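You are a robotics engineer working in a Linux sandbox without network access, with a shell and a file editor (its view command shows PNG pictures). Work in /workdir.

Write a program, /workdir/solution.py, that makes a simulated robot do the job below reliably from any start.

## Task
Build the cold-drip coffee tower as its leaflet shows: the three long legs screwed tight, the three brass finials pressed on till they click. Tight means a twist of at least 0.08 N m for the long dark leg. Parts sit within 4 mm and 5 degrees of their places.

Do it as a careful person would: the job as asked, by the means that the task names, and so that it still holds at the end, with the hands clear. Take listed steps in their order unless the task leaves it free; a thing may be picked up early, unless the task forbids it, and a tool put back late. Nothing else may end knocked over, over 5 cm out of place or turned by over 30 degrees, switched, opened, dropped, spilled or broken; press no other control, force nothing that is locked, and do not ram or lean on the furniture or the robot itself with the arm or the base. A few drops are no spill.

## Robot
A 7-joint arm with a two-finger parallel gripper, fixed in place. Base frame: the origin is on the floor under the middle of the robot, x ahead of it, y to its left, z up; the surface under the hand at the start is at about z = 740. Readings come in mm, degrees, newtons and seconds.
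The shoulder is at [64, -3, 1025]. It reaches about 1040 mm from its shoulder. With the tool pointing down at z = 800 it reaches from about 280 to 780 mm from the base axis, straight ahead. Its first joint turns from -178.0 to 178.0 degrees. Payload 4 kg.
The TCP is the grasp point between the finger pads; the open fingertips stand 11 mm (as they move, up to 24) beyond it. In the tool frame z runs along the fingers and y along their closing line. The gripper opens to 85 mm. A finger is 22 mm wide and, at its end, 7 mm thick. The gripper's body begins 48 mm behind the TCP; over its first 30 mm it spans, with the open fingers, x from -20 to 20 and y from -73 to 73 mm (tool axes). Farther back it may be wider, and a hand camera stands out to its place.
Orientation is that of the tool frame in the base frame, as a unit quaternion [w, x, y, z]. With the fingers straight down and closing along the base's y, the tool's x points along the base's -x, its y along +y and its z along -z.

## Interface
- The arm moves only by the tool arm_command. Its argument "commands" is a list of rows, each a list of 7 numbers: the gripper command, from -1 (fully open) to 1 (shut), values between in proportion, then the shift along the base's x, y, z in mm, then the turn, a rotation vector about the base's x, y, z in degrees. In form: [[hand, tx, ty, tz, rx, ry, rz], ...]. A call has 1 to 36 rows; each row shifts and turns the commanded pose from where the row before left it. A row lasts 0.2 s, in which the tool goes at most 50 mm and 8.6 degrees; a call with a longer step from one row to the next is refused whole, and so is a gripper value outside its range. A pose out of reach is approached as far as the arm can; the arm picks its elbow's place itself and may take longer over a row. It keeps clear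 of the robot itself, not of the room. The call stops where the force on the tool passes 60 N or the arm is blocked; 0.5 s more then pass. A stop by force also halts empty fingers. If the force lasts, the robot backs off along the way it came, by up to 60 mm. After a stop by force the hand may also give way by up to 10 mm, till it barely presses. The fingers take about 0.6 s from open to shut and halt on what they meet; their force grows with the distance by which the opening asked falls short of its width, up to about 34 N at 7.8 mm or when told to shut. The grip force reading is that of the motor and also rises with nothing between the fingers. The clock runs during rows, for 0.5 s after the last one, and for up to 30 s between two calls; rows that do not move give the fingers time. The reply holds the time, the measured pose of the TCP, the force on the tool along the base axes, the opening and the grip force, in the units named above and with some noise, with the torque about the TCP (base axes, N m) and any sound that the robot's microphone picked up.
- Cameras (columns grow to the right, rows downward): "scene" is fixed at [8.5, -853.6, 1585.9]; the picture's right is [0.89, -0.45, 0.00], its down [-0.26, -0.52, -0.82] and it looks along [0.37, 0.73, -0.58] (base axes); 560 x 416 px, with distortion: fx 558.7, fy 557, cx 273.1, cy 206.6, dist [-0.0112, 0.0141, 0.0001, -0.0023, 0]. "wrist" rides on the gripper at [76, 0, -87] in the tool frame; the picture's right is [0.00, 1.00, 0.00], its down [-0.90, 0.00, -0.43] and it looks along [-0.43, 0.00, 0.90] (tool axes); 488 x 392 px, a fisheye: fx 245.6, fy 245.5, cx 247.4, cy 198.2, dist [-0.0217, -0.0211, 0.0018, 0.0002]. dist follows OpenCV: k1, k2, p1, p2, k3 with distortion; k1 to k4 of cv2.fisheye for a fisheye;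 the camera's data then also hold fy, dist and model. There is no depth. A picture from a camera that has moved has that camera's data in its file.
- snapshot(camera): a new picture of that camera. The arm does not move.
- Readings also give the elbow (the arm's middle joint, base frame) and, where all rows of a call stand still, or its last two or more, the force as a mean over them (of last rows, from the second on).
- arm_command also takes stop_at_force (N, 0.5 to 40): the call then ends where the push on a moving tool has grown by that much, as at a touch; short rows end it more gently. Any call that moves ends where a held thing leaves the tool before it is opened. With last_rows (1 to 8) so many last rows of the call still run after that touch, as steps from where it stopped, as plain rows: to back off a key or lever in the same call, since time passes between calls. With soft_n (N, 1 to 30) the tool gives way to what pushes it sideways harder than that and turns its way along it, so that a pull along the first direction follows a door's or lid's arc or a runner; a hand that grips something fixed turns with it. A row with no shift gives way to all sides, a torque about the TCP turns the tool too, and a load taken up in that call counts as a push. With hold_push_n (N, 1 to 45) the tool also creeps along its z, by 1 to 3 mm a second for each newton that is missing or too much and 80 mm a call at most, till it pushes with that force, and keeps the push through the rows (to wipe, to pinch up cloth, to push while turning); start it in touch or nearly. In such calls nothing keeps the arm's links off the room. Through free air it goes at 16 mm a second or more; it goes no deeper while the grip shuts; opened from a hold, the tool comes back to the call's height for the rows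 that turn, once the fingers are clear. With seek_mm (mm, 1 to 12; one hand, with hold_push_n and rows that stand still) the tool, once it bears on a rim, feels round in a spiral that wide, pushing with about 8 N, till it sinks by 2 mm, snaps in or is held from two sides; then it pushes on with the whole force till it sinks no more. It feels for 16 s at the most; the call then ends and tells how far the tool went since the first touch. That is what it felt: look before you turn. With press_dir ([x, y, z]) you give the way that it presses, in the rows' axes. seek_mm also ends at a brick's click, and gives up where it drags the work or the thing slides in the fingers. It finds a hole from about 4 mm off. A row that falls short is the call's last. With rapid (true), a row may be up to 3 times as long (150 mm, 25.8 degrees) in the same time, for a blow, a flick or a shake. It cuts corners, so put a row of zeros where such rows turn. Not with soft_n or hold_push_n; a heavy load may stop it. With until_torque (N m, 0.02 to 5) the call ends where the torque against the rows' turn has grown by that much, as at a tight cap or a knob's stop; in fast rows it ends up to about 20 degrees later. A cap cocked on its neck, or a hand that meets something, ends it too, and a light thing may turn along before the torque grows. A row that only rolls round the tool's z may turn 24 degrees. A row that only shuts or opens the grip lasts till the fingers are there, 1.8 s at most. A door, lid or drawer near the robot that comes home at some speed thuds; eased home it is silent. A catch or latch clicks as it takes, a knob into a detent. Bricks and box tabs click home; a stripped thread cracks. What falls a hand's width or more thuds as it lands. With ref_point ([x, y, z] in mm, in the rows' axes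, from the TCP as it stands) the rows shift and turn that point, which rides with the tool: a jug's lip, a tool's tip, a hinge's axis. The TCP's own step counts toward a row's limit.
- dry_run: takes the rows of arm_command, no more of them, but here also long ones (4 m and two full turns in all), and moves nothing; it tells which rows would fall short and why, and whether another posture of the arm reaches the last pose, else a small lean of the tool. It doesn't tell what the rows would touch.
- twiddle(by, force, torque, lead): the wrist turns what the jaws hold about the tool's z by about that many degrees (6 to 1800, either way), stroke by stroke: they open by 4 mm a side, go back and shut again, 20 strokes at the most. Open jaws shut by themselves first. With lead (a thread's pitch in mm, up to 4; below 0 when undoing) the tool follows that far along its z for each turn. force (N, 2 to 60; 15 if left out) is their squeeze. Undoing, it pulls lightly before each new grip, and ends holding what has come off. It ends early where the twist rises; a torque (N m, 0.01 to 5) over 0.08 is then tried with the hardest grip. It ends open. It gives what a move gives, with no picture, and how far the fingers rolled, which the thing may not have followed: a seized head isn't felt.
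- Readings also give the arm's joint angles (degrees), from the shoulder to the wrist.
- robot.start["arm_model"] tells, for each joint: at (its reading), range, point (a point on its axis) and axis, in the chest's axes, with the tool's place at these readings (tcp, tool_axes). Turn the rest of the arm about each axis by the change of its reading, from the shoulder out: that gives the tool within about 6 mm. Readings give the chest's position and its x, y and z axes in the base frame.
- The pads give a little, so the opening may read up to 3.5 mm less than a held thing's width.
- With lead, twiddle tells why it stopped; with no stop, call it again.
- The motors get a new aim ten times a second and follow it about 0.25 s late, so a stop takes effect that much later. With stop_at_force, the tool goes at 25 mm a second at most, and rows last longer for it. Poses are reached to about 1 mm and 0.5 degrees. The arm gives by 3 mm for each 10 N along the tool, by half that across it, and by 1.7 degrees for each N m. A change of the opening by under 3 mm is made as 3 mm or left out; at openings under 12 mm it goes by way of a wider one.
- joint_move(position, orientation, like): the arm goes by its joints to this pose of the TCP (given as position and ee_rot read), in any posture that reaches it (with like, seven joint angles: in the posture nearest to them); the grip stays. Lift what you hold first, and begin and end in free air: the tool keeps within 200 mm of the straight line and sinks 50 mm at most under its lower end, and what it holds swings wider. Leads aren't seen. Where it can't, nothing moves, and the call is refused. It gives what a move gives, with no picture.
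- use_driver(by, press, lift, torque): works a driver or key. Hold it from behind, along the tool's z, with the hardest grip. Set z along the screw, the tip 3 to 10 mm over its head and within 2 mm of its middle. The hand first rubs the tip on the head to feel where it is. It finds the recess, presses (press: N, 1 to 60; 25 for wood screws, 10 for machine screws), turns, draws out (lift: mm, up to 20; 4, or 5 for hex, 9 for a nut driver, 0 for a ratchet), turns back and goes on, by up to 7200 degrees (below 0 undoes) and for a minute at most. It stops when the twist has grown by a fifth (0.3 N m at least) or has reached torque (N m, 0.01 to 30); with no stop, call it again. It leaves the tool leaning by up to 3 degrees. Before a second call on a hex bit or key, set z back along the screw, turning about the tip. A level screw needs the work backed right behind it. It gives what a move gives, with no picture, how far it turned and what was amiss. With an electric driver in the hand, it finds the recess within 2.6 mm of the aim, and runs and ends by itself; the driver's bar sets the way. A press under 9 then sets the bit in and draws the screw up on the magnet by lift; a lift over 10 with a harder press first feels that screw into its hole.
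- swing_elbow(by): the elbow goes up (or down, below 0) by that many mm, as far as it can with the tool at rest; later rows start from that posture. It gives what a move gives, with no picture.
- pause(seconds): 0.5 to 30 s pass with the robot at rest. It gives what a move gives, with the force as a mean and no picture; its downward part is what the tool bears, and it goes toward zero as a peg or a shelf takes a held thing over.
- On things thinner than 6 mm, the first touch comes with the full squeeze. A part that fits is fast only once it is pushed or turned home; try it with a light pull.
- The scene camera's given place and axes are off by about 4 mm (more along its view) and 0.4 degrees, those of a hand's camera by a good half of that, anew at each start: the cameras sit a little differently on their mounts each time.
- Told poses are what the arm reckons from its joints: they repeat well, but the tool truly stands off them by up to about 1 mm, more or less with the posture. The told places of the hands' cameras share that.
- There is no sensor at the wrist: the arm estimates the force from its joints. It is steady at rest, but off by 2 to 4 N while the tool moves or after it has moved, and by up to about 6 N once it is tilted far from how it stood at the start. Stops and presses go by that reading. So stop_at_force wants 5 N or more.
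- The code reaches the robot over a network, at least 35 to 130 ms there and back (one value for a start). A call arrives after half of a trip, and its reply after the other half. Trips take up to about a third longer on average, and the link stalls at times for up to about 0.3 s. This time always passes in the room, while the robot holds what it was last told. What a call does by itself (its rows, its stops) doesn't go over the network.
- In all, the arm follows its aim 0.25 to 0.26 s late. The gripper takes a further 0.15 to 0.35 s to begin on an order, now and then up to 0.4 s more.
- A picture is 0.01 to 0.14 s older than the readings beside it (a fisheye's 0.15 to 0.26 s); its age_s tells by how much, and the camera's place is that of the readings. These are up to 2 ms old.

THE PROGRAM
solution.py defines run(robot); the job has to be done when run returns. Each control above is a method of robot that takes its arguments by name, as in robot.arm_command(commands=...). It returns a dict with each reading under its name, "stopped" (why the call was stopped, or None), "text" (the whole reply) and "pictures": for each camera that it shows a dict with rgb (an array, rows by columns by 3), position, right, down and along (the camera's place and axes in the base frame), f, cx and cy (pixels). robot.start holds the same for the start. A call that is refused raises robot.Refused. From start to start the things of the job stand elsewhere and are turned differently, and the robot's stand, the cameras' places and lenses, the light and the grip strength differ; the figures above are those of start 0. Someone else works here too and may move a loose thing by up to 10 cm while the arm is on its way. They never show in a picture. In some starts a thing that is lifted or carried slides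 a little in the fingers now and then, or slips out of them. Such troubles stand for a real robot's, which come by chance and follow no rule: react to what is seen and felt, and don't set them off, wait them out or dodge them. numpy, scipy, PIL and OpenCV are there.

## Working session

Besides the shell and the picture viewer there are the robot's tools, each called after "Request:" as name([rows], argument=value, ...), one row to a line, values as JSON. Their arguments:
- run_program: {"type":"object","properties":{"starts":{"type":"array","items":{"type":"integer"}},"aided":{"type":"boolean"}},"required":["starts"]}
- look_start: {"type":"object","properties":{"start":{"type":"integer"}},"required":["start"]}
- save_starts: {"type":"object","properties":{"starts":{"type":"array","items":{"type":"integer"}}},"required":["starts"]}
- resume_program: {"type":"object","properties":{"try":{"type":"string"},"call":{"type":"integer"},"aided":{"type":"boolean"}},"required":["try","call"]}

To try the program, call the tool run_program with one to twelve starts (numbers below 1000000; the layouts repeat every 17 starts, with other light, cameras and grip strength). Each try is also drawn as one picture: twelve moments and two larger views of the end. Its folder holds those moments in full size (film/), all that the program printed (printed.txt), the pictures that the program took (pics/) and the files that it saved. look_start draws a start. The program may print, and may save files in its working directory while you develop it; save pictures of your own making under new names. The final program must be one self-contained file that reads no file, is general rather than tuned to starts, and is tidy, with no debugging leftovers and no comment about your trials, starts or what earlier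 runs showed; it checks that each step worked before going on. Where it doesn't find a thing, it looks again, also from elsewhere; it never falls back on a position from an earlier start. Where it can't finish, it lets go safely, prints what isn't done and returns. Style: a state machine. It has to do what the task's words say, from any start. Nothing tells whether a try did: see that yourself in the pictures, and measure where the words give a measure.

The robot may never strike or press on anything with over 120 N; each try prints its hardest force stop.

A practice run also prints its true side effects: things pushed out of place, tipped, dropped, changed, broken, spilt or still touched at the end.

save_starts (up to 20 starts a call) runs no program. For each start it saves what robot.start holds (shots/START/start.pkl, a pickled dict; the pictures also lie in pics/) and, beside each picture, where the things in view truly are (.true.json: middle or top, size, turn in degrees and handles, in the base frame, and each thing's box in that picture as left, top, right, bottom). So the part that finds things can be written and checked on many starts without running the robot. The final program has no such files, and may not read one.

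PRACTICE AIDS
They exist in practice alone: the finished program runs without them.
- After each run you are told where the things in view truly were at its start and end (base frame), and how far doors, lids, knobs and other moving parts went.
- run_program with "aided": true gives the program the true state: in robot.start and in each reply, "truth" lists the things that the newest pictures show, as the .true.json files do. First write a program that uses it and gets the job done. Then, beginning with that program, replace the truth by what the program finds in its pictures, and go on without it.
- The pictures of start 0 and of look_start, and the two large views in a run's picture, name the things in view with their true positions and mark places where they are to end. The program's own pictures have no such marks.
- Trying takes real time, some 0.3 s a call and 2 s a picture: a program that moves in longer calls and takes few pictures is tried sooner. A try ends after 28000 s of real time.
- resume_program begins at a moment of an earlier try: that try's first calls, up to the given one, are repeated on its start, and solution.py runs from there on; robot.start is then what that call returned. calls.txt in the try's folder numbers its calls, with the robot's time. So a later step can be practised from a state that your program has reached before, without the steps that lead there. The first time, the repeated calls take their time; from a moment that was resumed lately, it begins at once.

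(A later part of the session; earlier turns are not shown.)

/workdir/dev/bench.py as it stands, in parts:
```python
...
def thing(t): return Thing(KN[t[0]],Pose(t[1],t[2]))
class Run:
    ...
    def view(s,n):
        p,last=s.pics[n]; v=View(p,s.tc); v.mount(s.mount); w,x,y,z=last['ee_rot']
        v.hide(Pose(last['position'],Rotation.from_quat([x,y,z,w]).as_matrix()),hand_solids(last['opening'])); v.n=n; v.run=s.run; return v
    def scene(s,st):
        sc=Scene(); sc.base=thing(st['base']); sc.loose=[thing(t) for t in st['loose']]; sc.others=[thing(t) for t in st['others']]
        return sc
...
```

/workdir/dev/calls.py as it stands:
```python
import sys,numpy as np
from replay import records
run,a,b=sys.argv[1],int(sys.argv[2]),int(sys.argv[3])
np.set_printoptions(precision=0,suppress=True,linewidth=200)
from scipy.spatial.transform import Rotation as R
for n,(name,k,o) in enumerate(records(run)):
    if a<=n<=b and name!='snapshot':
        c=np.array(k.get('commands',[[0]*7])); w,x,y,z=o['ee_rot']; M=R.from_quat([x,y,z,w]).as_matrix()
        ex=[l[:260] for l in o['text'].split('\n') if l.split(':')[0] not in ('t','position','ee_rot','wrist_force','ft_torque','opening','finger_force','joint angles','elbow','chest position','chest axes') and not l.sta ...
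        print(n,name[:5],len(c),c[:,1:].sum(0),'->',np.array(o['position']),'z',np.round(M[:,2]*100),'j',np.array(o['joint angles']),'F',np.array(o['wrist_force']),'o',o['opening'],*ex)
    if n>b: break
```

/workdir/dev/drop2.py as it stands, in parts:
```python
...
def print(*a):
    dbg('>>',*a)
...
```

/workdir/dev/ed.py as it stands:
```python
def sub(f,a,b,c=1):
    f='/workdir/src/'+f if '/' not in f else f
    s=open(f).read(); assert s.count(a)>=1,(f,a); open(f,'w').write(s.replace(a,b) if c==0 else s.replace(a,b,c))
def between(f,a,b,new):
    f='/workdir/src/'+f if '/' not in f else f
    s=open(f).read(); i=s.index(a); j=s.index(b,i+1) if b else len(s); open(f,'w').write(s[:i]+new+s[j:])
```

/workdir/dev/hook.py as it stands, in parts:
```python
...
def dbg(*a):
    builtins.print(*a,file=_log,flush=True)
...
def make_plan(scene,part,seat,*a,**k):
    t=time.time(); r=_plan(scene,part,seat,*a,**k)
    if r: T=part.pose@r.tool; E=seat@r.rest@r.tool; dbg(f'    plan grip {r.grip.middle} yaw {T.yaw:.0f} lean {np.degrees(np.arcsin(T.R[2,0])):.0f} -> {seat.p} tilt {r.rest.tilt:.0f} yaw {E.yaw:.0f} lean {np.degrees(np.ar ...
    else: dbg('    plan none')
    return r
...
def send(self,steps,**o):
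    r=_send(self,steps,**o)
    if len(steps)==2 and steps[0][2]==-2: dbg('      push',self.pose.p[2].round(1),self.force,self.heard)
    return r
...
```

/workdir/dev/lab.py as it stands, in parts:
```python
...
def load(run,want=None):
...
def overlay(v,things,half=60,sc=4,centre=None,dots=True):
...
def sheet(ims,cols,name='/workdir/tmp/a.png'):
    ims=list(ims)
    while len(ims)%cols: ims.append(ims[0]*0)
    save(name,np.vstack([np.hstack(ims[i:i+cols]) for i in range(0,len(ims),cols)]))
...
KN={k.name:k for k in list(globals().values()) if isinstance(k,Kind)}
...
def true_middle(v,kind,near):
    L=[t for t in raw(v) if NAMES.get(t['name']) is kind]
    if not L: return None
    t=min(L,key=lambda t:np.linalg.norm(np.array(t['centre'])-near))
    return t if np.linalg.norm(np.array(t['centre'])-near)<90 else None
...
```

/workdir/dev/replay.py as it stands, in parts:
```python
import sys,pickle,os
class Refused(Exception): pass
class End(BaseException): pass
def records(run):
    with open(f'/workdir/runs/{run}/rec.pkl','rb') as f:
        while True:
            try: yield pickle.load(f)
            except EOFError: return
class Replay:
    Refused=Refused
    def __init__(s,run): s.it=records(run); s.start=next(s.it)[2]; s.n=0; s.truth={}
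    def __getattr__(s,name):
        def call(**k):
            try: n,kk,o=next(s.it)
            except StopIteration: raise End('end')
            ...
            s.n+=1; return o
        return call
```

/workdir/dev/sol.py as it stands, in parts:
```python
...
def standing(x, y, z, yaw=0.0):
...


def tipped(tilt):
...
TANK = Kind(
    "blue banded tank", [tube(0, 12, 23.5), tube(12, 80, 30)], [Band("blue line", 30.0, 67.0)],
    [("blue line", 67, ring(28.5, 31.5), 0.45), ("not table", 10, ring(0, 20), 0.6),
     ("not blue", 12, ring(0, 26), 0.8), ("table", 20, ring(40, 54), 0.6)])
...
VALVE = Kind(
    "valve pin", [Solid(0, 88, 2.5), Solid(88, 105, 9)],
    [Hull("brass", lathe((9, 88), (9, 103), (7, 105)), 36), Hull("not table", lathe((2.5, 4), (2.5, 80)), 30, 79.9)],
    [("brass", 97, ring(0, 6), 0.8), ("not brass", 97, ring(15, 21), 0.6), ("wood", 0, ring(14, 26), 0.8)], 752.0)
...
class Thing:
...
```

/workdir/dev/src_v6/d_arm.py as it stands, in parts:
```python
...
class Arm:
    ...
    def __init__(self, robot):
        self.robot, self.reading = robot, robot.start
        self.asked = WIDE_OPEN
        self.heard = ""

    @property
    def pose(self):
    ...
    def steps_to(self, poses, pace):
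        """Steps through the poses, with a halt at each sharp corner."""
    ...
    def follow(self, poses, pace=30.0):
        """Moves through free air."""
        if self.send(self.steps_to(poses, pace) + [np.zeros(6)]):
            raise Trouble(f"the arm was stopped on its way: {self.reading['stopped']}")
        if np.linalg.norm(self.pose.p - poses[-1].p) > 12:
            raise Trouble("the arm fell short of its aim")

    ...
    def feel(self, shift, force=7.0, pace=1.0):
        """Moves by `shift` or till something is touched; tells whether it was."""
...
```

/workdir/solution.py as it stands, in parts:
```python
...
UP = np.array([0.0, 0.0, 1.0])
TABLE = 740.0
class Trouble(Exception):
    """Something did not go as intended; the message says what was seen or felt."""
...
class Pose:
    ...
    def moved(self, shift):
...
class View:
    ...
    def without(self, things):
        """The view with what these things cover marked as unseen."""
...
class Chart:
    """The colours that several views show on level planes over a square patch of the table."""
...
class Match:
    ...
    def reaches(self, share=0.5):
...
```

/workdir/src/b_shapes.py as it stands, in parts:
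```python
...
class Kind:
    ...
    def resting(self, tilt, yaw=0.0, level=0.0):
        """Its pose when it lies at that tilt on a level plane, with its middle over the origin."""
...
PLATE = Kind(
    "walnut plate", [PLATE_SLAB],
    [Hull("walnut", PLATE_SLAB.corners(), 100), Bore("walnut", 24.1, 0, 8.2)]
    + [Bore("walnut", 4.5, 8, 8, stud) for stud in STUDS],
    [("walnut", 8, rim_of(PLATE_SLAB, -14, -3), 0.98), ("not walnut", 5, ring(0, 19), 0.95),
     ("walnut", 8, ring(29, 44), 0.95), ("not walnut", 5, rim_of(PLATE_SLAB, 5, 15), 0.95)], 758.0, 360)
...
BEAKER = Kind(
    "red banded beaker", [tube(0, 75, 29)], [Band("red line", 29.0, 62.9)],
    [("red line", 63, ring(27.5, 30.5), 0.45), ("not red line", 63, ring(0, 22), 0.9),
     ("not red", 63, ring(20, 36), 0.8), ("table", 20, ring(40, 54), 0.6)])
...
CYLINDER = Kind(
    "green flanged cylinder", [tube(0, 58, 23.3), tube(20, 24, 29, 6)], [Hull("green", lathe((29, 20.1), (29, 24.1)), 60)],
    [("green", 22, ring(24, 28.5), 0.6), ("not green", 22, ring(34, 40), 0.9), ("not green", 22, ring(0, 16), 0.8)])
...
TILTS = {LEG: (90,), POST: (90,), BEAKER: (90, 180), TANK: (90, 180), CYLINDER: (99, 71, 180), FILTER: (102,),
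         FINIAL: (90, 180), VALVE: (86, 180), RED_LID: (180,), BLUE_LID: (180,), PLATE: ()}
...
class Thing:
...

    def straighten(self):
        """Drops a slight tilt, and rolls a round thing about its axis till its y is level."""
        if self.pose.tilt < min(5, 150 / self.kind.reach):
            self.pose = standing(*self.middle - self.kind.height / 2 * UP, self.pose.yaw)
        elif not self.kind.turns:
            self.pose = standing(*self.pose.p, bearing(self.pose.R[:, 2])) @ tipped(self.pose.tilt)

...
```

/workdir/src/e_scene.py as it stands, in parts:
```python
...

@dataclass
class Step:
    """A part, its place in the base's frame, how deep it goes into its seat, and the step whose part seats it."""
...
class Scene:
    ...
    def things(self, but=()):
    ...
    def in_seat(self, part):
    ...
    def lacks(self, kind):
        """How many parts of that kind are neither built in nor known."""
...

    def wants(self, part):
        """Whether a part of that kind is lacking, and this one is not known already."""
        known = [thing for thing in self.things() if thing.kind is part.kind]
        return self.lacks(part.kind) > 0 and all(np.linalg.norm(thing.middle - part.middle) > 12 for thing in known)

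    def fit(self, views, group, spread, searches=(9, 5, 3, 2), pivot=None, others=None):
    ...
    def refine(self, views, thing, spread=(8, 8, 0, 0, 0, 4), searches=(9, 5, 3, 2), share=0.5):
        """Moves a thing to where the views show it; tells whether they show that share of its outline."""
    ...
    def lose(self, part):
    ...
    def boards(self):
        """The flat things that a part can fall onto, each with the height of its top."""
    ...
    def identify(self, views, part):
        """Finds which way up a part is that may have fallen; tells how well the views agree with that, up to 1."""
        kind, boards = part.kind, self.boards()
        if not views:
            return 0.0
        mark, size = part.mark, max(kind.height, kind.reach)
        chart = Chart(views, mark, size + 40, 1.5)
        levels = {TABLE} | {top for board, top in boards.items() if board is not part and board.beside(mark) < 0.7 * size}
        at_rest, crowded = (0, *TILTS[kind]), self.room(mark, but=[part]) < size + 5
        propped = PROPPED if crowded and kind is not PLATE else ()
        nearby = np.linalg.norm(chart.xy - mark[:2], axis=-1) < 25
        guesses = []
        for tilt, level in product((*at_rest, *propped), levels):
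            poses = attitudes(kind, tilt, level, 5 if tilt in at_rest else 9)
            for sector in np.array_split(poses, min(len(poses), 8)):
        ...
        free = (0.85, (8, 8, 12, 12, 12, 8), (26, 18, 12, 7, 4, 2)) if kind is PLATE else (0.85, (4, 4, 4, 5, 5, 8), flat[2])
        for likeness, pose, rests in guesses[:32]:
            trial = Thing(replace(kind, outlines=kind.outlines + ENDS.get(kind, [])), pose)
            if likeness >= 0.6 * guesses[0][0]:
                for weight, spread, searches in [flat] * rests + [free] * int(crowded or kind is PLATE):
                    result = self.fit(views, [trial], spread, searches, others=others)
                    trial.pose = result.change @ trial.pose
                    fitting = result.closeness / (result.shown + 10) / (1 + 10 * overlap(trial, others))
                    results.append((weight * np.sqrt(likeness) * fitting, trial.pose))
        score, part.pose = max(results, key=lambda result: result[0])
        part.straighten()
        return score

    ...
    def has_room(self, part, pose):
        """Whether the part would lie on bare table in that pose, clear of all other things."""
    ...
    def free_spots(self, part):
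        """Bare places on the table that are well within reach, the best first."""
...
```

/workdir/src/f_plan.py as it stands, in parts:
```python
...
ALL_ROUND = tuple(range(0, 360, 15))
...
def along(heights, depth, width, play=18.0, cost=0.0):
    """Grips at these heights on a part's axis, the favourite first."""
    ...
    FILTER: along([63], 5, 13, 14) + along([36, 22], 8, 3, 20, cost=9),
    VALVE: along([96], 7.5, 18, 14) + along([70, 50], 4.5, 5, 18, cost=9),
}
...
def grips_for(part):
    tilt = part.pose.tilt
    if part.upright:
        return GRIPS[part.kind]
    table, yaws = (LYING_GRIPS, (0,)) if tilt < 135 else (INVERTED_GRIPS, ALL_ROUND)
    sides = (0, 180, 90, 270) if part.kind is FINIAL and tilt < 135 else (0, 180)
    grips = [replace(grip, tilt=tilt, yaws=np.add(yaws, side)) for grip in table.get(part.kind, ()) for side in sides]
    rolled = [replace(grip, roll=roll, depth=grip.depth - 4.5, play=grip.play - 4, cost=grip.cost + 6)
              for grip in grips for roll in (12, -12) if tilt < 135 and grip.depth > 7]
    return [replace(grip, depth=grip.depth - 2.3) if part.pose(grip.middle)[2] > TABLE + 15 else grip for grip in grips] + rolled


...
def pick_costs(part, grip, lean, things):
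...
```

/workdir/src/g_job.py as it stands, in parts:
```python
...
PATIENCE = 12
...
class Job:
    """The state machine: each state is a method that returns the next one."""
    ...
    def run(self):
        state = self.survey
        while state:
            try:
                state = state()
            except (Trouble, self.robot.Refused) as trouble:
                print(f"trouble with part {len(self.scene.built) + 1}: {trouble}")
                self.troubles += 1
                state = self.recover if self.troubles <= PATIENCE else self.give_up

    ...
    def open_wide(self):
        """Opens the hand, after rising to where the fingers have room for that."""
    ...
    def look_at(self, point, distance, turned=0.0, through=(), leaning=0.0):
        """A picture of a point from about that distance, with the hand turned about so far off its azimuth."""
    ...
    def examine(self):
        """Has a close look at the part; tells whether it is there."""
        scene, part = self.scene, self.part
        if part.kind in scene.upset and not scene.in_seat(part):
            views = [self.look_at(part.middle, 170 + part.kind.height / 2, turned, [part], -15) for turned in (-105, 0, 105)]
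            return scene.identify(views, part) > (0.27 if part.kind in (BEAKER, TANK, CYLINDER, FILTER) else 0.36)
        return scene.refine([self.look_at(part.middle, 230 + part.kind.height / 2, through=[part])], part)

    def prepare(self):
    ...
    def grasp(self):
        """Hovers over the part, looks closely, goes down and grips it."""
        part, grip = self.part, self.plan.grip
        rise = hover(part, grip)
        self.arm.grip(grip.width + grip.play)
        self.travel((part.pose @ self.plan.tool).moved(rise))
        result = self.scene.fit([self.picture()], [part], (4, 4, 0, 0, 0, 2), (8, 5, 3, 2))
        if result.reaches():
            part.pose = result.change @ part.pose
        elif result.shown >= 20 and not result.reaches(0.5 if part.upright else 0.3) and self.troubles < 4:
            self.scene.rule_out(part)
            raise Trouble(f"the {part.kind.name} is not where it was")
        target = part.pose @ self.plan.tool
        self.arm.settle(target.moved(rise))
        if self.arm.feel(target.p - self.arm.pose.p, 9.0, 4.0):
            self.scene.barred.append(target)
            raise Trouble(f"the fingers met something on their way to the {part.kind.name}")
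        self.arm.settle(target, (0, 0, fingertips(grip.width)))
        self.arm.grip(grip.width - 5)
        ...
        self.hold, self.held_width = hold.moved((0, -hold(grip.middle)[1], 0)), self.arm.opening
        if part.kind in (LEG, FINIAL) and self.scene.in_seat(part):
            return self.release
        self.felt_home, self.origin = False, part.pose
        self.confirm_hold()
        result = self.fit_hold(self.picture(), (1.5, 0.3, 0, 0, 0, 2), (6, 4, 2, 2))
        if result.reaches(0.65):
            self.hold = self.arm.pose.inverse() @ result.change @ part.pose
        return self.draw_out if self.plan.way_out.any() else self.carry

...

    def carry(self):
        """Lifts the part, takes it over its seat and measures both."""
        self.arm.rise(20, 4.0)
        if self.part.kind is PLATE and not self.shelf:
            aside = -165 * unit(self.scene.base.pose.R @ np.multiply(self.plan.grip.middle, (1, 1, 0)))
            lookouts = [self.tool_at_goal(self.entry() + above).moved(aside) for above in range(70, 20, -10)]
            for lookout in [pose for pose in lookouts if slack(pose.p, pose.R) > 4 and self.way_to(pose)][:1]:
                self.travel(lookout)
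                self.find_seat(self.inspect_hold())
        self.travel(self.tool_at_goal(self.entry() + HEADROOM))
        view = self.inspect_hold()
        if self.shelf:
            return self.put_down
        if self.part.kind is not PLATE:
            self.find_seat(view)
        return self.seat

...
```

```bash
cd /workdir/dev; python calls.py 027_start7 1622 1634 | cut -c1-200; cat > t40.py <<'E'
from lab import *
V=load('027_start7',lambda n,step,state,part: 1600<n<1635)
ims=[]
for n,v in V.items():
    th=Thing(VALVE,standing(512.5,88.3,977.4,132)@tipped(83))
    ims.append(overlay(v,[th],90,2.2,dots=False))
V=load('027_start15',lambda n,step,state,part: 1489<n<1540)
th=Thing(TANK,standing(458,267,820)@tipped(180))
L=sorted(V.values(),key=lambda v:np.linalg.norm(v.camera.p-th.middle))
print([(v.n,round(np.linalg.norm(v.camera.p-th.middle))) for v in L])
for v in L[:4]: ims.append(overlay(v,[th],90,2.2))
sheet(ims,4)
E
python t40.py
```

```text
1622 arm_c 2 [ 0. -0.  0.  0.  0.  0.] -> [ 481.  124. 1041.] z [-25.  28. -93.] j [  8.  27.   6.  76. -20.  91. -49.] F [1. 0. 1.] o 23.3
1623 arm_c 2 [-0.  0.  0.  0.  0.  0.] -> [ 480.  124. 1042.] z [-25.  28. -93.] j [  8.  27.   6.  76. -20.  92. -49.] F [ 0.  1. -0.] o 23.3
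1624 arm_c 2 [ 0.  0. -1.  0.  0.  0.] -> [ 480.  124. 1041.] z [-25.  28. -93.] j [  8.  27.   6.  76. -20.  91. -49.] F [-0. -1.  2.] o 23.3
1625 arm_c 2 [0. 0. 0. 0. 0. 0.] -> [ 481.  125. 1041.] z [-25.  28. -93.] j [  8.  27.   6.  76. -20.  91. -49.] F [ 1. -0.  1.] o 23.3
1626 arm_c 2 [-0. -0.  0.  0.  0.  0.] -> [ 480.  124. 1042.] z [-25.  28. -93.] j [  8.  27.   6.  76. -20.  92. -49.] F [ 1. -2.  0.] o 23.3
1627 arm_c 2 [ 0.  0. -0.  0.  0.  0.] -> [ 480.  124. 1041.] z [-25.  28. -93.] j [  8.  27.   6.  76. -20.  91. -49.] F [ 0. -0.  1.] o 23.3
1628 arm_c 9 [  0.   0. -33.   0.   0.   0.] -> [ 481.  125. 1008.] z [-25.  28. -93.] j [  8.  28.   5.  80. -20.  86. -47.] F [-0. -1.  1.] o 23.3
1629 arm_c 2 [-0. -0.  0.  0.  0.  0.] -> [ 480.  125. 1009.] z [-25.  28. -93.] j [  8.  28.   6.  80. -20.  86. -47.] F [-0. -1.  2.] o 23.3
1630 arm_c 1 [0. 0. 0. 0. 0. 0.] -> [ 480.  124. 1011.] z [-25.  28. -93.] j [  8.  28.   6.  80. -20.  86. -47.] F [ 1. -2.  5.] o 0.0 mean force: [-0.35, -1.28, 3.23]
1631 arm_c 1 [0. 0. 0. 0. 0. 0.] -> [ 480.  124. 1011.] z [-25.  28. -93.] j [  8.  28.   6.  80. -20.  86. -47.] F [ 1. -2.  5.] o 0.0 mean force: [0.87, -2.4, 5.01]
1632 arm_c 2 [0. 0. 0. 0. 0. 0.] -> [ 480.  124. 1011.] z [-25.  28. -93.] j [  8.  28.   6.  80. -20.  86. -47.] F [ 1. -2.  5.] o 0.0 mean force: [0.81, -2.37, 5.0]
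1633 arm_c 5 [ 0.  0. 50.  0.  0.  0.] -> [ 480.  124. 1034.] z [-25.  28. -93.] j [  8.  27.   6.  77. -19.  90. -48.] F [-0.  0. -0.] o 0.0 stopped in row 3: the held thing left the tool; the comman
1634 arm_c 2 [0. 0. 0. 0. 0. 0.] -> [ 480.  124. 1034.] z [-25.  28. -93.] j [  8.  27.   6.  77. -20.  90. -48.] F [ 1. -0. -0.] o 0.0 mean force: [0.63, -0.12, -0.5]
[(1501, 323), (1495, 328), (1498, 329), (1516, 461), (1525, 468), (1519, 482), (1522, 508), (1528, 531), (1513, 538), (1531, 661), (1510, 667), (1507, 798), (1534, 810), (1537, 949)]
```

View /workdir/tmp/a.png

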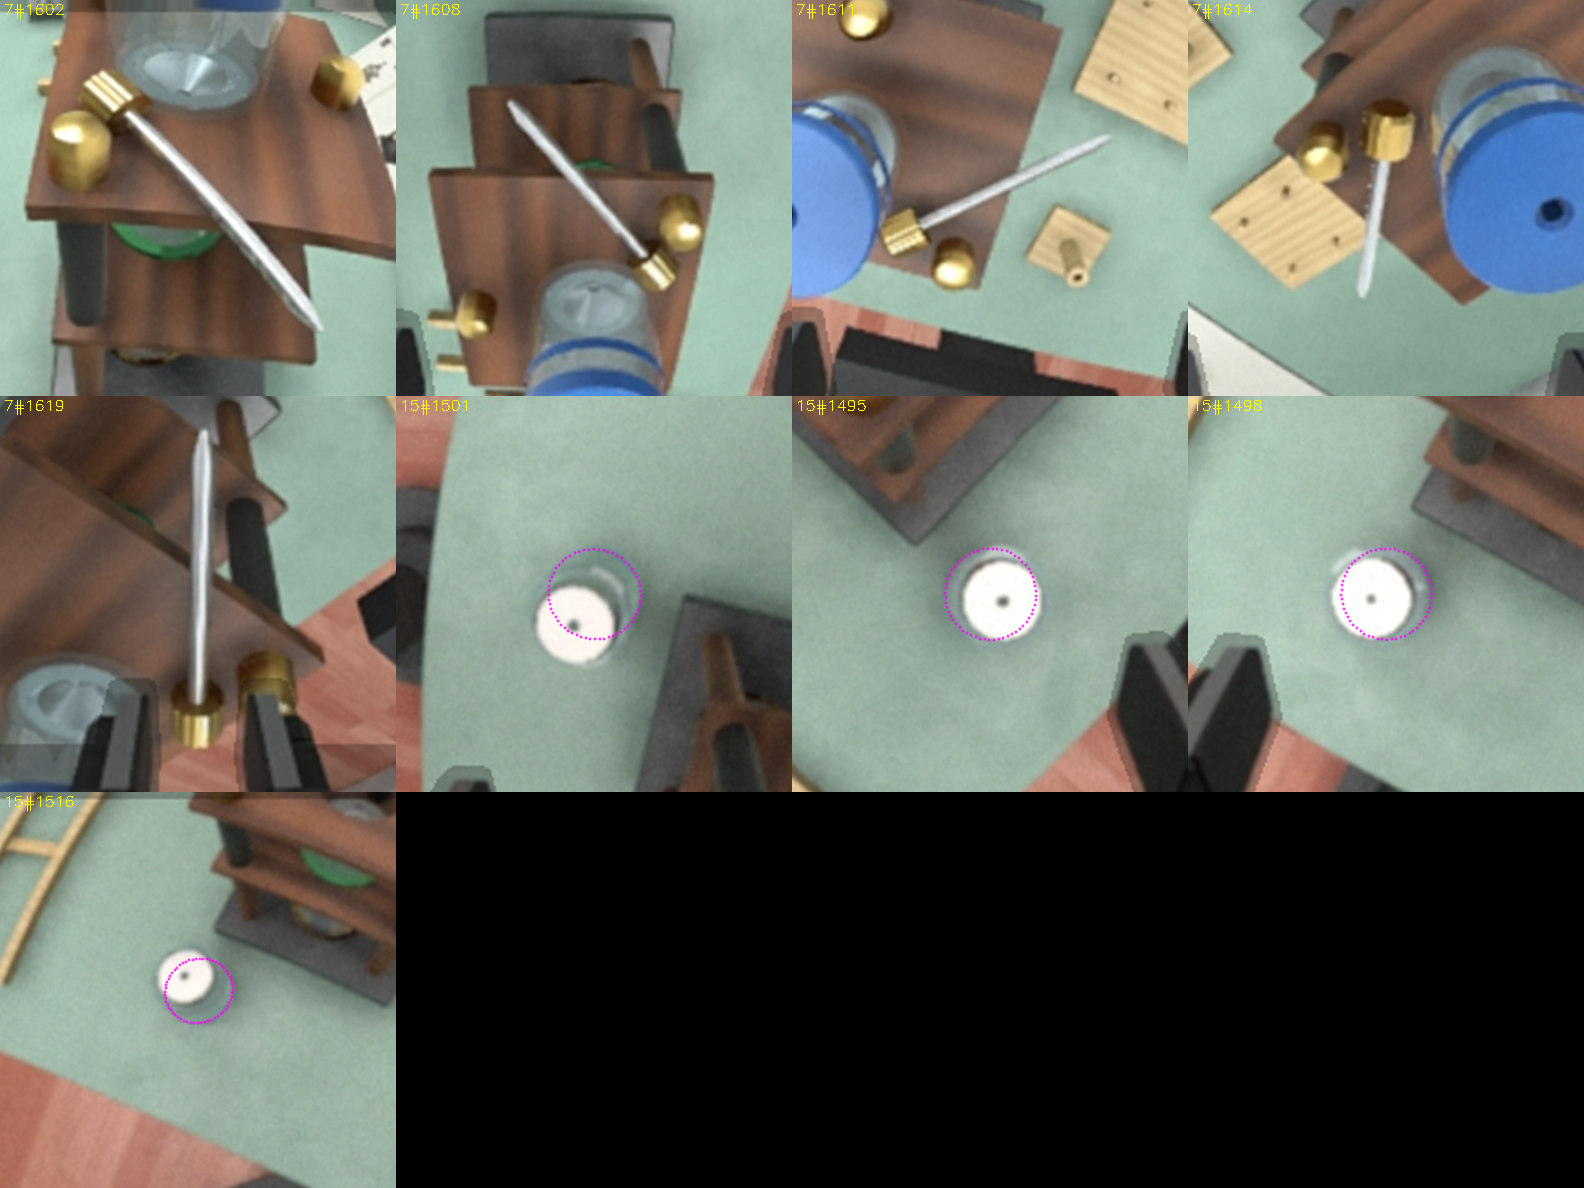

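```bash
cd /workdir; grep -E "identify (red banded|blue banded|green fl).*true-est \[ *-?[0-9]\.[0-9]? +-?[0-9]\.[0-9]? .* tilt 1[5-8][0-9]$" runs/*/log.txt | cut -c1-190 | head -20; echo; grep -hE "identify (red banded|blue banded|green fl).* tilt 1[5-8][0-9]$" runs/*/log.txt | wc -l;  grep -E "identify (red banded|blue banded|green fl).* tilt 1[5-8][0-9]$" runs/*/log.txt | cut -c1-40 | sort | uniq -c; grep -E "plan grip \(0, 0, (50|70)\)" runs/*/log.txt | cut -c1-130 | head -20
```

```text
35
     35 runs/027_start15/log.txt:    identify bl
runs/021_start13/log.txt:    plan grip (0, 0, 70) yaw 74 lean -45 -> [657.8  71.1 744. ] tilt 0 yaw -45 lean 37 2.8s
runs/027_start7/log.txt:    plan grip (0, 0, 50) yaw -48 lean -22 -> [645.  137.3 748. ] tilt 86 yaw 75 lean -19 2.5s
runs/027_start7/log.txt:    plan grip (0, 0, 50) yaw -50 lean -8 -> [696.6 -34.4 748. ] tilt 86 yaw 45 lean -4 2.1s
runs/027_start7/log.txt:    plan grip (0, 0, 70) yaw -54 lean 0 -> [696.9 -30.2 748. ] tilt 86 yaw 45 lean 4 2.3s
runs/027_start7/log.txt:    plan grip (0, 0, 50) yaw -14 lean -8 -> [697.1 -30.  748. ] tilt 86 yaw 45 lean -8 1.9s
runs/027_start7/log.txt:    plan grip (0, 0, 50) yaw -11 lean -8 -> [697. -30. 748.] tilt 86 yaw 45 lean -8 1.8s
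runs/027_start7/log.txt:    plan grip (0, 0, 50) yaw -10 lean -8 -> [696.8 -30.1 748. ] tilt 86 yaw 45 lean -8 2.1s
runs/027_start7/log.txt:    plan grip (0, 0, 50) yaw -10 lean -8 -> [696.8 -29.9 748. ] tilt 86 yaw 45 lean -8 1.7s
runs/027_start7/log.txt:    plan grip (0, 0, 50) yaw -8 lean -8 -> [697.  -29.9 748. ] tilt 86 yaw 45 lean -8 2.4s
```

```bash
cd /workdir; f=runs/027_start7/log.txt; n=$(grep -n "^#1758" $f | cut -d: -f1); tail -n +$n $f | grep -E "identify|plan grip|recover|^>>|grasp" | cut -c1-160 | head -24; cd dev; python calls.py 027_start7 1775 1790 | cut -c1-170 | tail -8; sed -n 1,60p calls.py | head -20; ls
```

```text
    identify valve pin from [477.6 126.8 983.9] score 0.67 middle [476.9 126.5 983.6] tilt 82 heading 126 8.5s true-est [ 0.1 -0.5 -0.6] z [965.0, 1001.0] tilt 
    plan grip (0, 0, 70) yaw -54 lean 0 -> [696.9 -30.2 748. ] tilt 86 yaw 45 lean 4 2.3s
    identify valve pin from [482.8 152.3 938.7] score 0.81 middle [520.9 143.5 985.7] tilt 86 heading 165 9.1s true-est [ 1.1 -0.5 -0.7] z [969.0, 1000.0] tilt 
    identify valve pin from [525.1 141.5 985.7] score 0.81 middle [520.9 143.5 985.7] tilt 86 heading 165 9.1s true-est [ 1.1 -0.5 -0.7] z [969.0, 1000.0] tilt 
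    identify valve pin from [418.  160.1 746.5] score 0.29 middle [413.5 124.7 937.3] tilt 158 heading 172 12.1s true-est [108.5  18.3  47.7] z [969.0, 1000.0] 
    identify valve pin from [520.9 143.5 985.7] score 0.61 middle [522.  143.7 985.7] tilt 86 heading 166 8.4s true-est [ 0.  -0.7 -0.7] z [969.0, 1000.0] tilt 
    plan grip (0, 0, 50) yaw -14 lean -8 -> [697.1 -30.  748. ] tilt 86 yaw 45 lean -8 1.9s
#1841 t=3833 [17] grasp valve pin [ 520.2  143.5 1108.1] j 
>> trouble with part 18: the fingers did not close on the valve pin
#1850 t=3863 [17] recover valve pin [ 524.5  143.8 1011.1] j 
    identify valve pin from [521.5 144.3 985.7] score 0.63 middle [521.9 144.6 985.7] tilt 86 heading 169 7.2s true-est [ 0.1 -0.6 -0.7] z [969.0, 1000.0] tilt 
    plan grip (0, 0, 50) yaw -11 lean -8 -> [697. -30. 748.] tilt 86 yaw 45 lean -8 1.8s
#1910 t=3961 [17] grasp valve pin [ 521.8  144.6 1107.7] j 
>> trouble with part 18: the fingers did not close on the valve pin
#1924 t=3995 [17] recover valve pin [ 524.8  144.9 1010.7] j 
>> trouble with part 18: the arm was stopped on its way: stopped in row 3: the held thing left the tool; the commanded pose is now the measured one
#1926 t=3997 [17] recover valve pin [ 524.2  144.6 1035.1] j 
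    identify valve pin from [521.9 145.1 985.7] score 0.62 middle [522.1 145.6 985.7] tilt 86 heading 170 7.7s true-est [-0.1 -0.6 -0.7] z [969.0, 1000.0] tilt 
    plan grip (0, 0, 50) yaw -10 lean -8 -> [696.8 -30.1 748. ] tilt 86 yaw 45 lean -8 2.1s
#1986 t=4096 [17] grasp valve pin [ 522.4  145.1 1108.8] j 
>> trouble with part 18: the fingers did not close on the valve pin
#2003 t=4134 [17] recover valve pin [ 523.9  144.4 1011.4] j 
>> trouble with part 18: the arm was stopped on its way: stopped in row 3: the held thing left the tool; the commanded pose is now the measured one
#2005 t=4135 [17] recover valve pin [ 523.3  144.  1033.9] j 
1781 arm_c 2 [-4. -1.  0.  0.  0.  0.] -> [ 521.  129. 1008.] z [ 25.  43. -87.] j [-42.  26. -58. 103.  -2.  43.  53.] F [ 2. -1.  0.] o 0.0
1782 arm_c 5 [ 0.  0. 50.  0.  0.  0.] -> [ 521.  129. 1058.] z [ 25.  43. -87.] j [-44.  22. -60.  97.  -4.  52.  52.] F [-0.  1.  0.] o 0.0
1783 arm_c 3 [ 0.  0. 15.  0.  0.  0.] -> [ 521.  129. 1073.] z [ 25.  43. -87.] j [-45.  21. -60.  95.  -5.  54.  52.] F [-0.  0.  1.] o 0.0
1784 arm_c 1 [0. 0. 0. 0. 0. 0.] -> [ 521.  129. 1073.] z [ 25.  43. -87.] j [-45.  21. -60.  95.  -5.  54.  52.] F [-0.  0.  1.] o 85.2 mean force: [-0.26, 0.15, 0.96]
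1785 arm_c 29 [  24.   24.  137.  -13.   22. -102.] -> [ 545.  153. 1209.] z [ 15. -14. -98.] j [ 15.  28. -22.  43.  23. 107. -70.] F [-0. -2.  1.] o 85.2 mean force: [-
1786 arm_c 2 [0. 0. 0. 0. 0. 0.] -> [ 545.  153. 1209.] z [ 15. -14. -98.] j [ 15.  28. -22.  43.  23. 107. -70.] F [-0. -2.  1.] o 85.2 mean force: [-0.33, -1.61, 1.15]
1788 arm_c 18 [-2. -9.  0.  1. -0. 60.] -> [ 542.  143. 1210.] z [ 20.   6. -98.] j [ -4.  22. -37.  54.  16.  96. -10.] F [-2.  0. -0.] o 85.2 mean force: [-1.25, 0.11, 
1789 arm_c 2 [0. 0. 0. 0. 0. 0.] -> [ 542.  143. 1210.] z [ 20.   6. -98.] j [ -4.  22. -37.  54.  16.  96. -10.] F [-2.  0. -0.] o 85.2 mean force: [-1.53, 0.37, -0.18]
import sys,numpy as np
from replay import records
run,a,b=sys.argv[1],int(sys.argv[2]),int(sys.argv[3])
np.set_printoptions(precision=0,suppress=True,linewidth=200)
from scipy.spatial.transform import Rotation as R
for n,(name,k,o) in enumerate(records(run)):
    if a<=n<=b and name!='snapshot':
        c=np.array(k.get('commands',[[0]*7])); w,x,y,z=o['ee_rot']; M=R.from_quat([x,y,z,w]).as_matrix()
        ex=[l[:260] for l in o['text'].split('\n') if l.split(':')[0] not in ('t','position','ee_rot','wrist_force','ft_torque','opening','finger_force','joint angles','elbow','chest position','chest axes') and not l.startswith('joints allow')]
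        print(n,name[:5],len(c),c[:,1:].sum(0),'->',np.array(o['position']),'z',np.round(M[:,2]*100),'j',np.array(o['joint angles']),'F',np.array(o['wrist_force']),'o',o['opening'],*ex)
    if n>b: break
arm0.py
bench.py
brief.sh
build.sh
bundle.py
calls.py
col.py
collect1.py
common.py
crops.py
data.py
drop.py
drop2.py
drop2_tail.py
drop_tail.py
dump018.py
ed.py
hook.py
lab.py
lim_tail.py
m1.py
m2.py
meas.py
mkset.py
mkset_f.py
nip.py
nip_tail.py
p.sh
q.py
replay.py
sol.py
sol_018.py
src_v1
src_v2
src_v3
src_v4
src_v5
src_v6
t1.py
t10.py
t11.py
t12.py
t13.py
t14.py
t15.py
t16.py
t17.py
t18.py
t19.py
t2.py
t20.py
t21.py
t22.py
t23.py
t24.py
t25.py
t26.py
t27.py
t28.py
t3.py
t30.py
t31.py
t32.py
t33.py
t34.py
t35.py
t36.py
t37.py
t38.py
t39.py
t4.py
t40.py
t5.py
t6.py
t7.py
t8.py
t9.py
v.py
```

```bash
cd /workdir/dev; cat > /tmp/e.py <<'E'
from ed import *
# grips
between('f_plan.py','''    rolled = [replace(grip, roll''','''@dataclass
class Plan''','''    shallow = [replace(grip, depth=grip.depth - 2.3, cost=grip.cost + 3)
               for grip in grips if grip.width > 10 and part.pose(grip.middle)[2] > TABLE + 15]
    rolled = [replace(grip, roll=roll, depth=grip.depth - 4.5, play=grip.play - 4, cost=grip.cost + 6)
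              for grip in grips for roll in (12, -12) if tilt < 135 and grip.width > 15]
    return grips + shallow + rolled


''')
sub('f_plan.py','along([70, 50], 4.5, 5, 18, cost=9),','along([70, 50], 4.5, 5, 18, cost=9) + along([32, 18], 7, 5, 18, cost=9),')
# twins
sub('e_scene.py','''    def wants(self, part):
        """Whether a part of that kind is lacking, and this one is not known already."""
        known = [thing for thing in self.things() if thing.kind is part.kind]
        return self.lacks(part.kind) > 0 and all(np.linalg.norm(thing.middle - part.middle) > 12 for thing in known)
''','''    def twins(self, part):
        return [thing for thing in self.things(but=[part]) if thing.kind is part.kind]

    def wants(self, part):
        """Whether a part of that kind is lacking, and this one is not known already."""
        return self.lacks(part.kind) > 0 and part.apart_from(self.twins(part))
''')
sub('b_shapes.py','''    def straighten(self):''','''    def apart_from(self, things):
        return all(np.linalg.norm(thing.middle - self.middle) > 15 for thing in things)

    def straighten(self):''')
sub('e_scene.py','''        kind, boards = part.kind, self.boards()
''','''        kind, boards, twins = part.kind, self.boards(), self.twins(part)
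''')
sub('e_scene.py','''        chart = Chart(views, mark, size + 40, 1.5)''','''        chart = Chart([view.without(twin for twin in twins if kind is not PLATE) for view in views], mark, size + 40, 1.5)''')
sub('e_scene.py','''                    results.append((weight * np.sqrt(likeness) * fitting, trial.pose))''','''                    results.append((weight * np.sqrt(likeness) * fitting * trial.apart_from(twins), trial.pose))''')
# examine, hover
sub('g_job.py','''        return scene.refine([self.look_at(part.middle, 230 + part.kind.height / 2, through=[part])], part)
''','''        return any(scene.refine([self.look_at(part.middle, distance + part.kind.height / 2, turned, [part])], part)
                   for distance, turned in ((230, 0), (290, 75)))
''')
sub('g_job.py','''        elif result.shown >= 20 and not result.reaches(0.5 if part.upright else 0.3) and self.troubles < 4:
''','''        elif (result.shown >= 20 and not result.reaches(0.5 if part.upright else 0.3) and self.troubles < 4
              and not self.scene.in_seat(part)):
''')
# guarded lift
between('g_job.py','''        return self.draw_out if''','''    def carry(self):''','''        return self.draw_out if part.kind in self.scene.upset else self.carry

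    def draw_out(self):
        """Takes up a part that may be caught on something by feel, and out from under the tower's plates."""
        if any(self.arm.feel(shift, 9.0, 4.0) for shift in (8 * UP, self.plan.way_out, 12 * UP)):
            self.part.pose, self.hold = self.arm.pose @ self.hold, None
            raise Trouble(f"the {self.part.kind.name} is caught on something")
        return self.carry

''')
sub('d_arm.py','''        if self.send(self.steps_to(poses, pace) + [np.zeros(6)]):
            raise''','''        if self.send(self.steps_to(poses, pace) + [np.zeros(6)]):
            self.knocks += "force" in self.reading["stopped"]
            raise''')
sub('d_arm.py','''        self.heard = ""

''','''        self.heard, self.knocks = "", 0

''')
sub('g_job.py','self.recover if self.troubles <= PATIENCE else','self.recover if self.troubles <= PATIENCE and self.arm.knocks < 3 else')
E
PYTHONPATH=. python /tmp/e.py; cat > flip_tail.py <<'E'


# ---- turn the glasses over, then look at them
def _flip(s,part,tilt):
    sc=s.scene; kind=part.kind; things=sc.things(but=[part])
    for spot in sc.free_spots(part):
        rests=[kind.resting(tilt,yaw) for yaw in ALL_ROUND]
        if tilt<180: rests=[r for r in rests if sc.has_room(part,spot@r) and pick_costs(Thing(kind,spot@r),replace(grips_for(Thing(kind,spot@r))[0],yaws=(0,)),45,things).min()<4]
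        plan=make_plan(sc,part,spot.moved(5*UP),rests) if rests else None
        if plan:
            s.part,s.shelf,s.plan=part,spot,plan; st=s.grasp
            for _ in range(9):
                r=st()
                if st.__func__ is Job.release: return True
                st=r
    return False
_choose=Job.choose
def choose(s):
    if hasattr(s,'flipped'): return _choose(s)
    s.flipped=[]; sc=s.scene
    for kind in (BEAKER,CYLINDER,TANK):
        part=[t for t in sc.loose if t.kind is kind][0]; s.part=part; s.open_wide(); s.examine()
        if not _flip(s,part,TILTS[kind][0]): continue
        sc.upset[kind]=part.middle; s.open_wide(); s.examine()
        if _flip(s,part,180): s.flipped.append(part)
        s.open_wide(); dbg('FLIPPED',kind.name,part.middle)
    s.shelf=None
    if LOOK_ONLY:
        for part in s.flipped:
            dbg(f'#{s.robot.n} t=0 [0] search {part.kind.name}'); [s.look_at(part.middle,330,t,[part]) for t in (-75,0,75)]
            dbg(f'#{s.robot.n} t=0 [0] prepare {part.kind.name}'); [s.look_at(part.middle,170+part.kind.height/2,t,[part],-15) for t in (-105,0,105)]
        return None
    for part in s.flipped: sc.lose(part)
    s.part=None
    return s.survey
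Job.choose=choose
E
(cat hook.py flip_tail.py; echo "LOOK_ONLY=True") > flip.py; cd ..; dev/build.sh flip; python -c "import ast;ast.parse(open('solution.py').read())"
```

```text
(no output)
```

Request:
run_program(starts=[4,16], aided=true)

```text
start 4: the program ran to its end; ended at 497 s after 265 calls; force stops 0; side effects: none; picture: runs/028_start4/film.png
truly, at the start (base frame, mm): walnut plate middle [385.0, 533.0, 762.0], turned -94.0 degrees; walnut plate middle [555.0, 522.0, 762.0], turned -94.0 degrees; short black post middle [466.0, 57.0, 806.0], turned -87.0 degrees; short black post middle [469.0, 2.0, 806.0], turned -87.0 degrees; short black post middle [472.0, -53.0, 806.0], turned -87.0 degrees; red banded beaker middle [471.0, 349.0, 777.0], turned 24.0 degrees; red funnel lid middle [411.0, -134.0, 747.0], turned 26.0 degrees; green flanged cylinder middle [320.0, 203.0, 769.0], turned 118.0 degrees; stalked filter disc middle [771.0, 9.0, 775.0], turned 43.0 degrees; blue banded tank middle [365.0, 300.0, 780.0], turned 174.0 degrees; blue tank lid middle [298.0, 94.0, 747.0], turned 1.0 degrees; valve pin middle [352.0, -9.0, 804.0], turned -89.0 degrees; long dark leg middle [535.0, 61.0, 824.0], turned -87.0 degrees; brass finial middle [305.0, 396.0, 750.0], turned 29.0 degrees; long dark leg middle [539.0, 6.0, 824.0], turned -87.0 degrees; brass finial middle [309.0, -114.0, 750.0], turned 71.0 degrees
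truly, at the end (base frame, mm):

start 16: the program ran to its end; ended at 2716 s after 1399 calls; force stops 0; side effects: none; picture: runs/028_start16/film.png
truly, at the start (base frame, mm): walnut plate middle [460.0, 587.0, 762.0], turned -101.0 degrees; walnut plate middle [626.0, 553.0, 762.0], turned -101.0 degrees; short black post middle [591.0, 81.0, 806.0], turned -93.0 degrees; short black post middle [589.0, 26.0, 806.0], turned -93.0 degrees; short black post middle [586.0, -29.0, 806.0], turned -93.0 degrees; red banded beaker middle [656.0, 407.0, 777.0], turned -154.0 degrees; red funnel lid middle [426.0, 93.0, 747.0], turned -167.0 degrees; green flanged cylinder middle [421.0, 413.0, 769.0], turned 152.0 degrees; stalked filter disc middle [704.0, 188.0, 775.0], turned 0.0 degrees; blue banded tank middle [379.0, 265.0, 780.0], turned 108.0 degrees; blue tank lid middle [498.0, -117.0, 747.0], turned -133.0 degrees; valve pin middle [443.0, -19.0, 804.0], turned -116.0 degrees; long dark leg middle [661.0, 78.0, 824.0], turned -93.0 degrees; brass finial middle [658.0, 267.0, 750.0], turned 48.0 degrees; long dark leg middle [658.0, 23.0, 824.0], turned -93.0 degrees; brass finial middle [753.0, -96.0, 750.0], turned -24.0 degrees
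truly, at the end (base frame, mm): walnut plate middle [538.0, 245.0, 975.0], turned -89.0 degrees; walnut plate middle [538.0, 245.0, 882.0], turned -90.0 degrees; short black post middle [584.0, 245.0, 938.0], turned -138.0 degrees; short black post middle [491.0, 185.0, 938.0], turned -122.0 degrees; short black post middle [491.0, 305.0, 938.0], turned -62.0 degrees; red banded beaker middle [527.0, 245.0, 800.0], turned 28.0 degrees; red funnel lid middle [527.0, 244.0, 839.0], turned -166.0 degrees; green flanged cylinder middle [527.0, 244.0, 895.0], turned 132.0 degrees; stalked filter disc middle [527.0, 243.0, 905.0], turned 16.0 degrees; blue banded tank middle [527.0, 244.0, 1003.0], turned -6.0 degrees; blue tank lid middle [527.0, 243.0, 1045.0], turned -84.0 degrees; valve pin middle [528.0, 242.0, 1017.0], turned -85.0 degrees; long dark leg middle [584.0, 245.0, 834.0], turned -122.0 degrees; brass finial middle [584.0, 245.0, 990.0], turned 153.0 degrees; long dark leg middle [491.0, 185.0, 834.0], turned -123.0 degrees; brass finial middle [491.0, 305.0, 990.0], turned 23.0 degrees
```

```bash
cd /workdir; for s in 4 16; do echo == $s; grep -E '^>>|FLIPPED|identify|plan grip|^real|Error' runs/028_start$s/log.txt | cut -c1-175 | head -32; done
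```

```text
== 4
    plan grip (0, 0, 64) yaw 120 lean 45 -> [529.5 364.7 745. ] tilt 90 yaw -75 lean -45 0.4s
    identify red banded beaker from [529.5 364.7 769. ] score 0.57 middle [523.3 363.2 769. ] tilt 90 heading -74 3.7s true-est [-0.3 -0.2 -0. ] z [737.0, 801.0] tilt 90
    plan grip (0, 0, 48) yaw 106 lean -38 -> [525.5 364.7 745. ] tilt 180 yaw 120 lean 52 1.2s
FLIPPED red banded beaker [525.5 364.7 777.5]
    plan grip (0, 0, 69) yaw 135 lean 45 -> [397.5 368.7 745. ] tilt 90 yaw -90 lean -45 0.4s
    identify blue banded tank from [397.5 368.7 770. ] score 0.49 middle [395.6 368.8 770. ] tilt 90 heading -90 3.5s true-est [-0.6  0.2  0. ] z [728.0, 812.0] tilt 90
    plan grip (0, 0, 52) yaw 90 lean -38 -> [657.5  16.7 745. ] tilt 180 yaw 90 lean 52 1.3s
FLIPPED blue banded tank [657.5  16.7 780. ]
real 453.3697347640991 calls 265 MB 447
== 16
    plan grip (0, 0, 64) yaw 105 lean 45 -> [571.7 406.9 745. ] tilt 90 yaw -60 lean -45 0.3s
    identify red banded beaker from [571.7 406.9 769. ] score 0.44 middle [570.9 406.1 769. ] tilt 90 heading -60 3.1s true-est [ 0.1 -0.1  0. ] z [734.0, 804.0] tilt 90
    plan grip (0, 0, 48) yaw 120 lean -38 -> [511.7 394.9 745. ] tilt 180 yaw 120 lean 52 1.2s
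FLIPPED red banded beaker [511.7 394.9 777.5]
    plan grip (0, 0, 69) yaw 135 lean 45 -> [363.7 202.9 745. ] tilt 90 yaw 135 lean -45 0.3s
    identify blue banded tank from [363.7 202.9 770. ] score 0.44 middle [364.9 201.8 770. ] tilt 90 heading 135 0.5s true-est [14.1 63.2 10. ] z [740.0, 820.0] tilt 0
    plan grip (0, 0, 52) yaw -45 lean -45 -> [407.7 330.9 745. ] tilt 180 yaw 135 lean 45 1.3s
>> trouble with part 1: the arm was stopped on its way: stopped in row 23: the held thing left the tool; the commanded pose is now the measured one
    identify blue banded tank from [378.2 347.1 770. ] score 0.52 middle [377.3 345.1 770. ] tilt 90 heading 153 2.3s true-est [  1.7 -80.1  10. ] z [740.0, 820.0] tilt 0
    identify blue banded tank from [384.2 334.8 790. ] score 0.48 middle [377.2 345.  770. ] tilt 90 heading 153 3.1s true-est [  1.8 -80.   10. ] z [740.0, 820.0] tilt 0
    identify blue banded tank from [390.5 347.5 790. ] score 0.50 middle [377.4 345.3 770. ] tilt 90 heading 153 2.1s true-est [  1.6 -80.3  10. ] z [740.0, 820.0] tilt 0
    identify red banded beaker from [511.7 394.9 777.5] score 0.38 middle [512.8 394.9 777.5] tilt 180 heading 0 1.3s true-est [-0.8  0.1  0.5] z [740.0, 815.0] tilt 180
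    plan grip (0, 0, 20) yaw 120 lean 60 -> [511.7 394.9 748. ] tilt 90 yaw 150 lean -30 1.0s
    identify blue banded tank from [377.3 345.1 770. ] score 0.44 middle [376.8 344.7 770. ] tilt 90 heading 152 3.1s true-est [-0.8  0.3  0. ] z [728.0, 812.0] tilt 90
    plan grip (0, 0, 52) yaw 152 lean -45 -> [407.7 330.9 744. ] tilt 0 yaw 135 lean 45 1.6s
    plan grip (0, 0, 98) yaw 60 lean 0 -> [583.7 245.1 763. ] tilt 0 yaw 30 lean 0 0.2s
    plan grip (0, 0, 98) yaw 60 lean 0 -> [491.3 184.9 763. ] tilt 0 yaw 30 lean 0 0.2s
    plan grip (0, 0, 98) yaw 0 lean 0 -> [491.  304.3 763. ] tilt 0 yaw 31 lean 0 0.3s
    identify red banded beaker from [511.7 394.9 769. ] score 0.43 middle [518.2 391.1 769. ] tilt 90 heading -30 3.5s true-est [-0.2  0.9  0. ] z [734.0, 804.0] tilt 90
    plan grip (0, 0, 48) yaw -30 lean -45 -> [511.7 394.9 744. ] tilt 0 yaw -30 lean 45 1.6s
    identify red banded beaker from [511.7 394.9 777.5] score 0.51 middle [512.4 394.9 777.5] tilt 0 heading 0 2.3s true-est [-0.4  0.1 -0.5] z [740.0, 815.0] tilt 0
    plan grip (0, 0, 64) yaw 45 lean -8 -> [526.9 244.5 763. ] tilt 0 yaw 0 lean -8 1.6s
    plan grip (0, 0, 12) yaw 0 lean -8 -> [526.9 244.4 832. ] tilt 0 yaw 0 lean -8 0.6s
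    plan grip (0, -48.2, 4) yaw -11 lean 15 -> [526.6 244.5 878. ] tilt 0 yaw 0 lean 15 0.4s
    plan grip (0, 0, 45) yaw 45 lean 0 -> [526.5 244.  866. ] tilt 0 yaw 30 lean 0 0.2s
    plan grip (0, 0, 63) yaw 15 lean 0 -> [527.1 244.7 870. ] tilt 0 yaw 31 lean 0 1.0s
    plan grip (0, 0, 68) yaw 60 lean 0 -> [584.5 245.8 886. ] tilt 0 yaw 16 lean 0 0.2s
    plan grip (0, 0, 68) yaw 60 lean 0 -> [492.3 184.7 886. ] tilt 0 yaw 31 lean 0 0.2s
    plan grip (0, 0, 68) yaw 0 lean 0 -> [490.8 305.5 886. ] tilt 0 yaw 31 lean 0 0.2s
    plan grip (0, -48.2, 4) yaw -11 lean 0 -> [527.2 245.2 971. ] tilt 0 yaw 1 lean 0 0.2s
    plan grip (0, 0, 9) yaw 0 lean -8 -> [584.2 244.3 979.5] tilt 0 yaw 105 lean -8 2.4s
    plan grip (0, 0, 9) yaw 15 lean -8 -> [492.1 183.9 979.5] tilt 0 yaw 16 lean -8 1.3s
```

```bash
cd /workdir/dev; cat > t40.py <<'E'
from lab import *
V=load('028_start4',lambda n,step,state,part: state in('search','prepare'))
ims=[]
for n,v in V.items():
    kind=KN[v.part]; t=true_middle(v,kind,np.array((525,365,777) if kind is BEAKER else (657,17,780)))
    if not t: continue
    print(n,v.state,v.part,t['centre'],t['tilt'])
    th=Thing(kind,standing(*t['centre'][:2],740+kind.height)@tipped(180))
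    ims.append(overlay(v,[th],65,2.1,dots=False))
V=load('028_start16',lambda n,step,state,part: state in('prepare',) and 'beaker' in part and step==0)
for n,v in list(V.items())[:3]:
    ims.append(overlay(v,[Thing(BEAKER,standing(512,395,815)@tipped(180))],65,2.1,dots=False))
sheet(ims,6)
E
python t40.py
```

```text
(no output)
```

View /workdir/tmp/a.png

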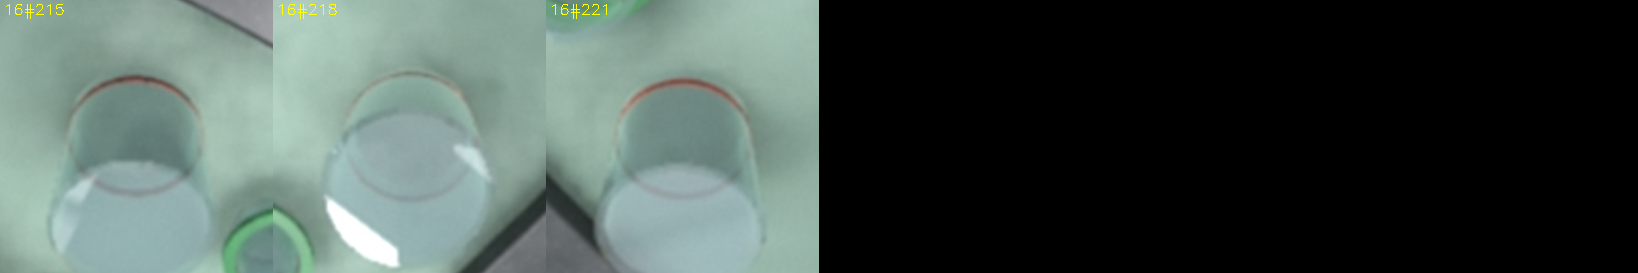

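```bash
cd /workdir/dev; tail -8 ../runs/028_start4/log.txt | cut -c1-150; cat > t40.py <<'E'
from lab import *
V=load('028_start4',lambda n,step,state,part: state in('search','prepare'))
ims=[]
for n,v in V.items():
    kind=BEAKER if 'beaker' in v.part else TANK; c=(525.5,364.7) if kind is BEAKER else (657.5,16.7)
    th=Thing(kind,standing(*c,740+kind.height)@tipped(180))
    ims.append(overlay(v,[th],65,2.1,dots=False))
print(len(ims))
sheet(ims,6)
E
python t40.py
```

```text
    #221 arm_command {'stop_at_force': 7.0} [657.8, 6.4, 771.5] F [1.6, -0.6, 2.8] o 59.5 ["stopped in row 8: touch 
#221 t=398 [0] release blue banded tank [657.8   6.4 771.5] j 
FLIPPED blue banded tank [657.5  16.7 780. ]
#225 t=0 [0] search red banded beaker
#235 t=0 [0] prepare red banded beaker
#245 t=0 [0] search blue banded tank
#255 t=0 [0] prepare blue banded tank
real 453.3697347640991 calls 265 MB 447
12
```

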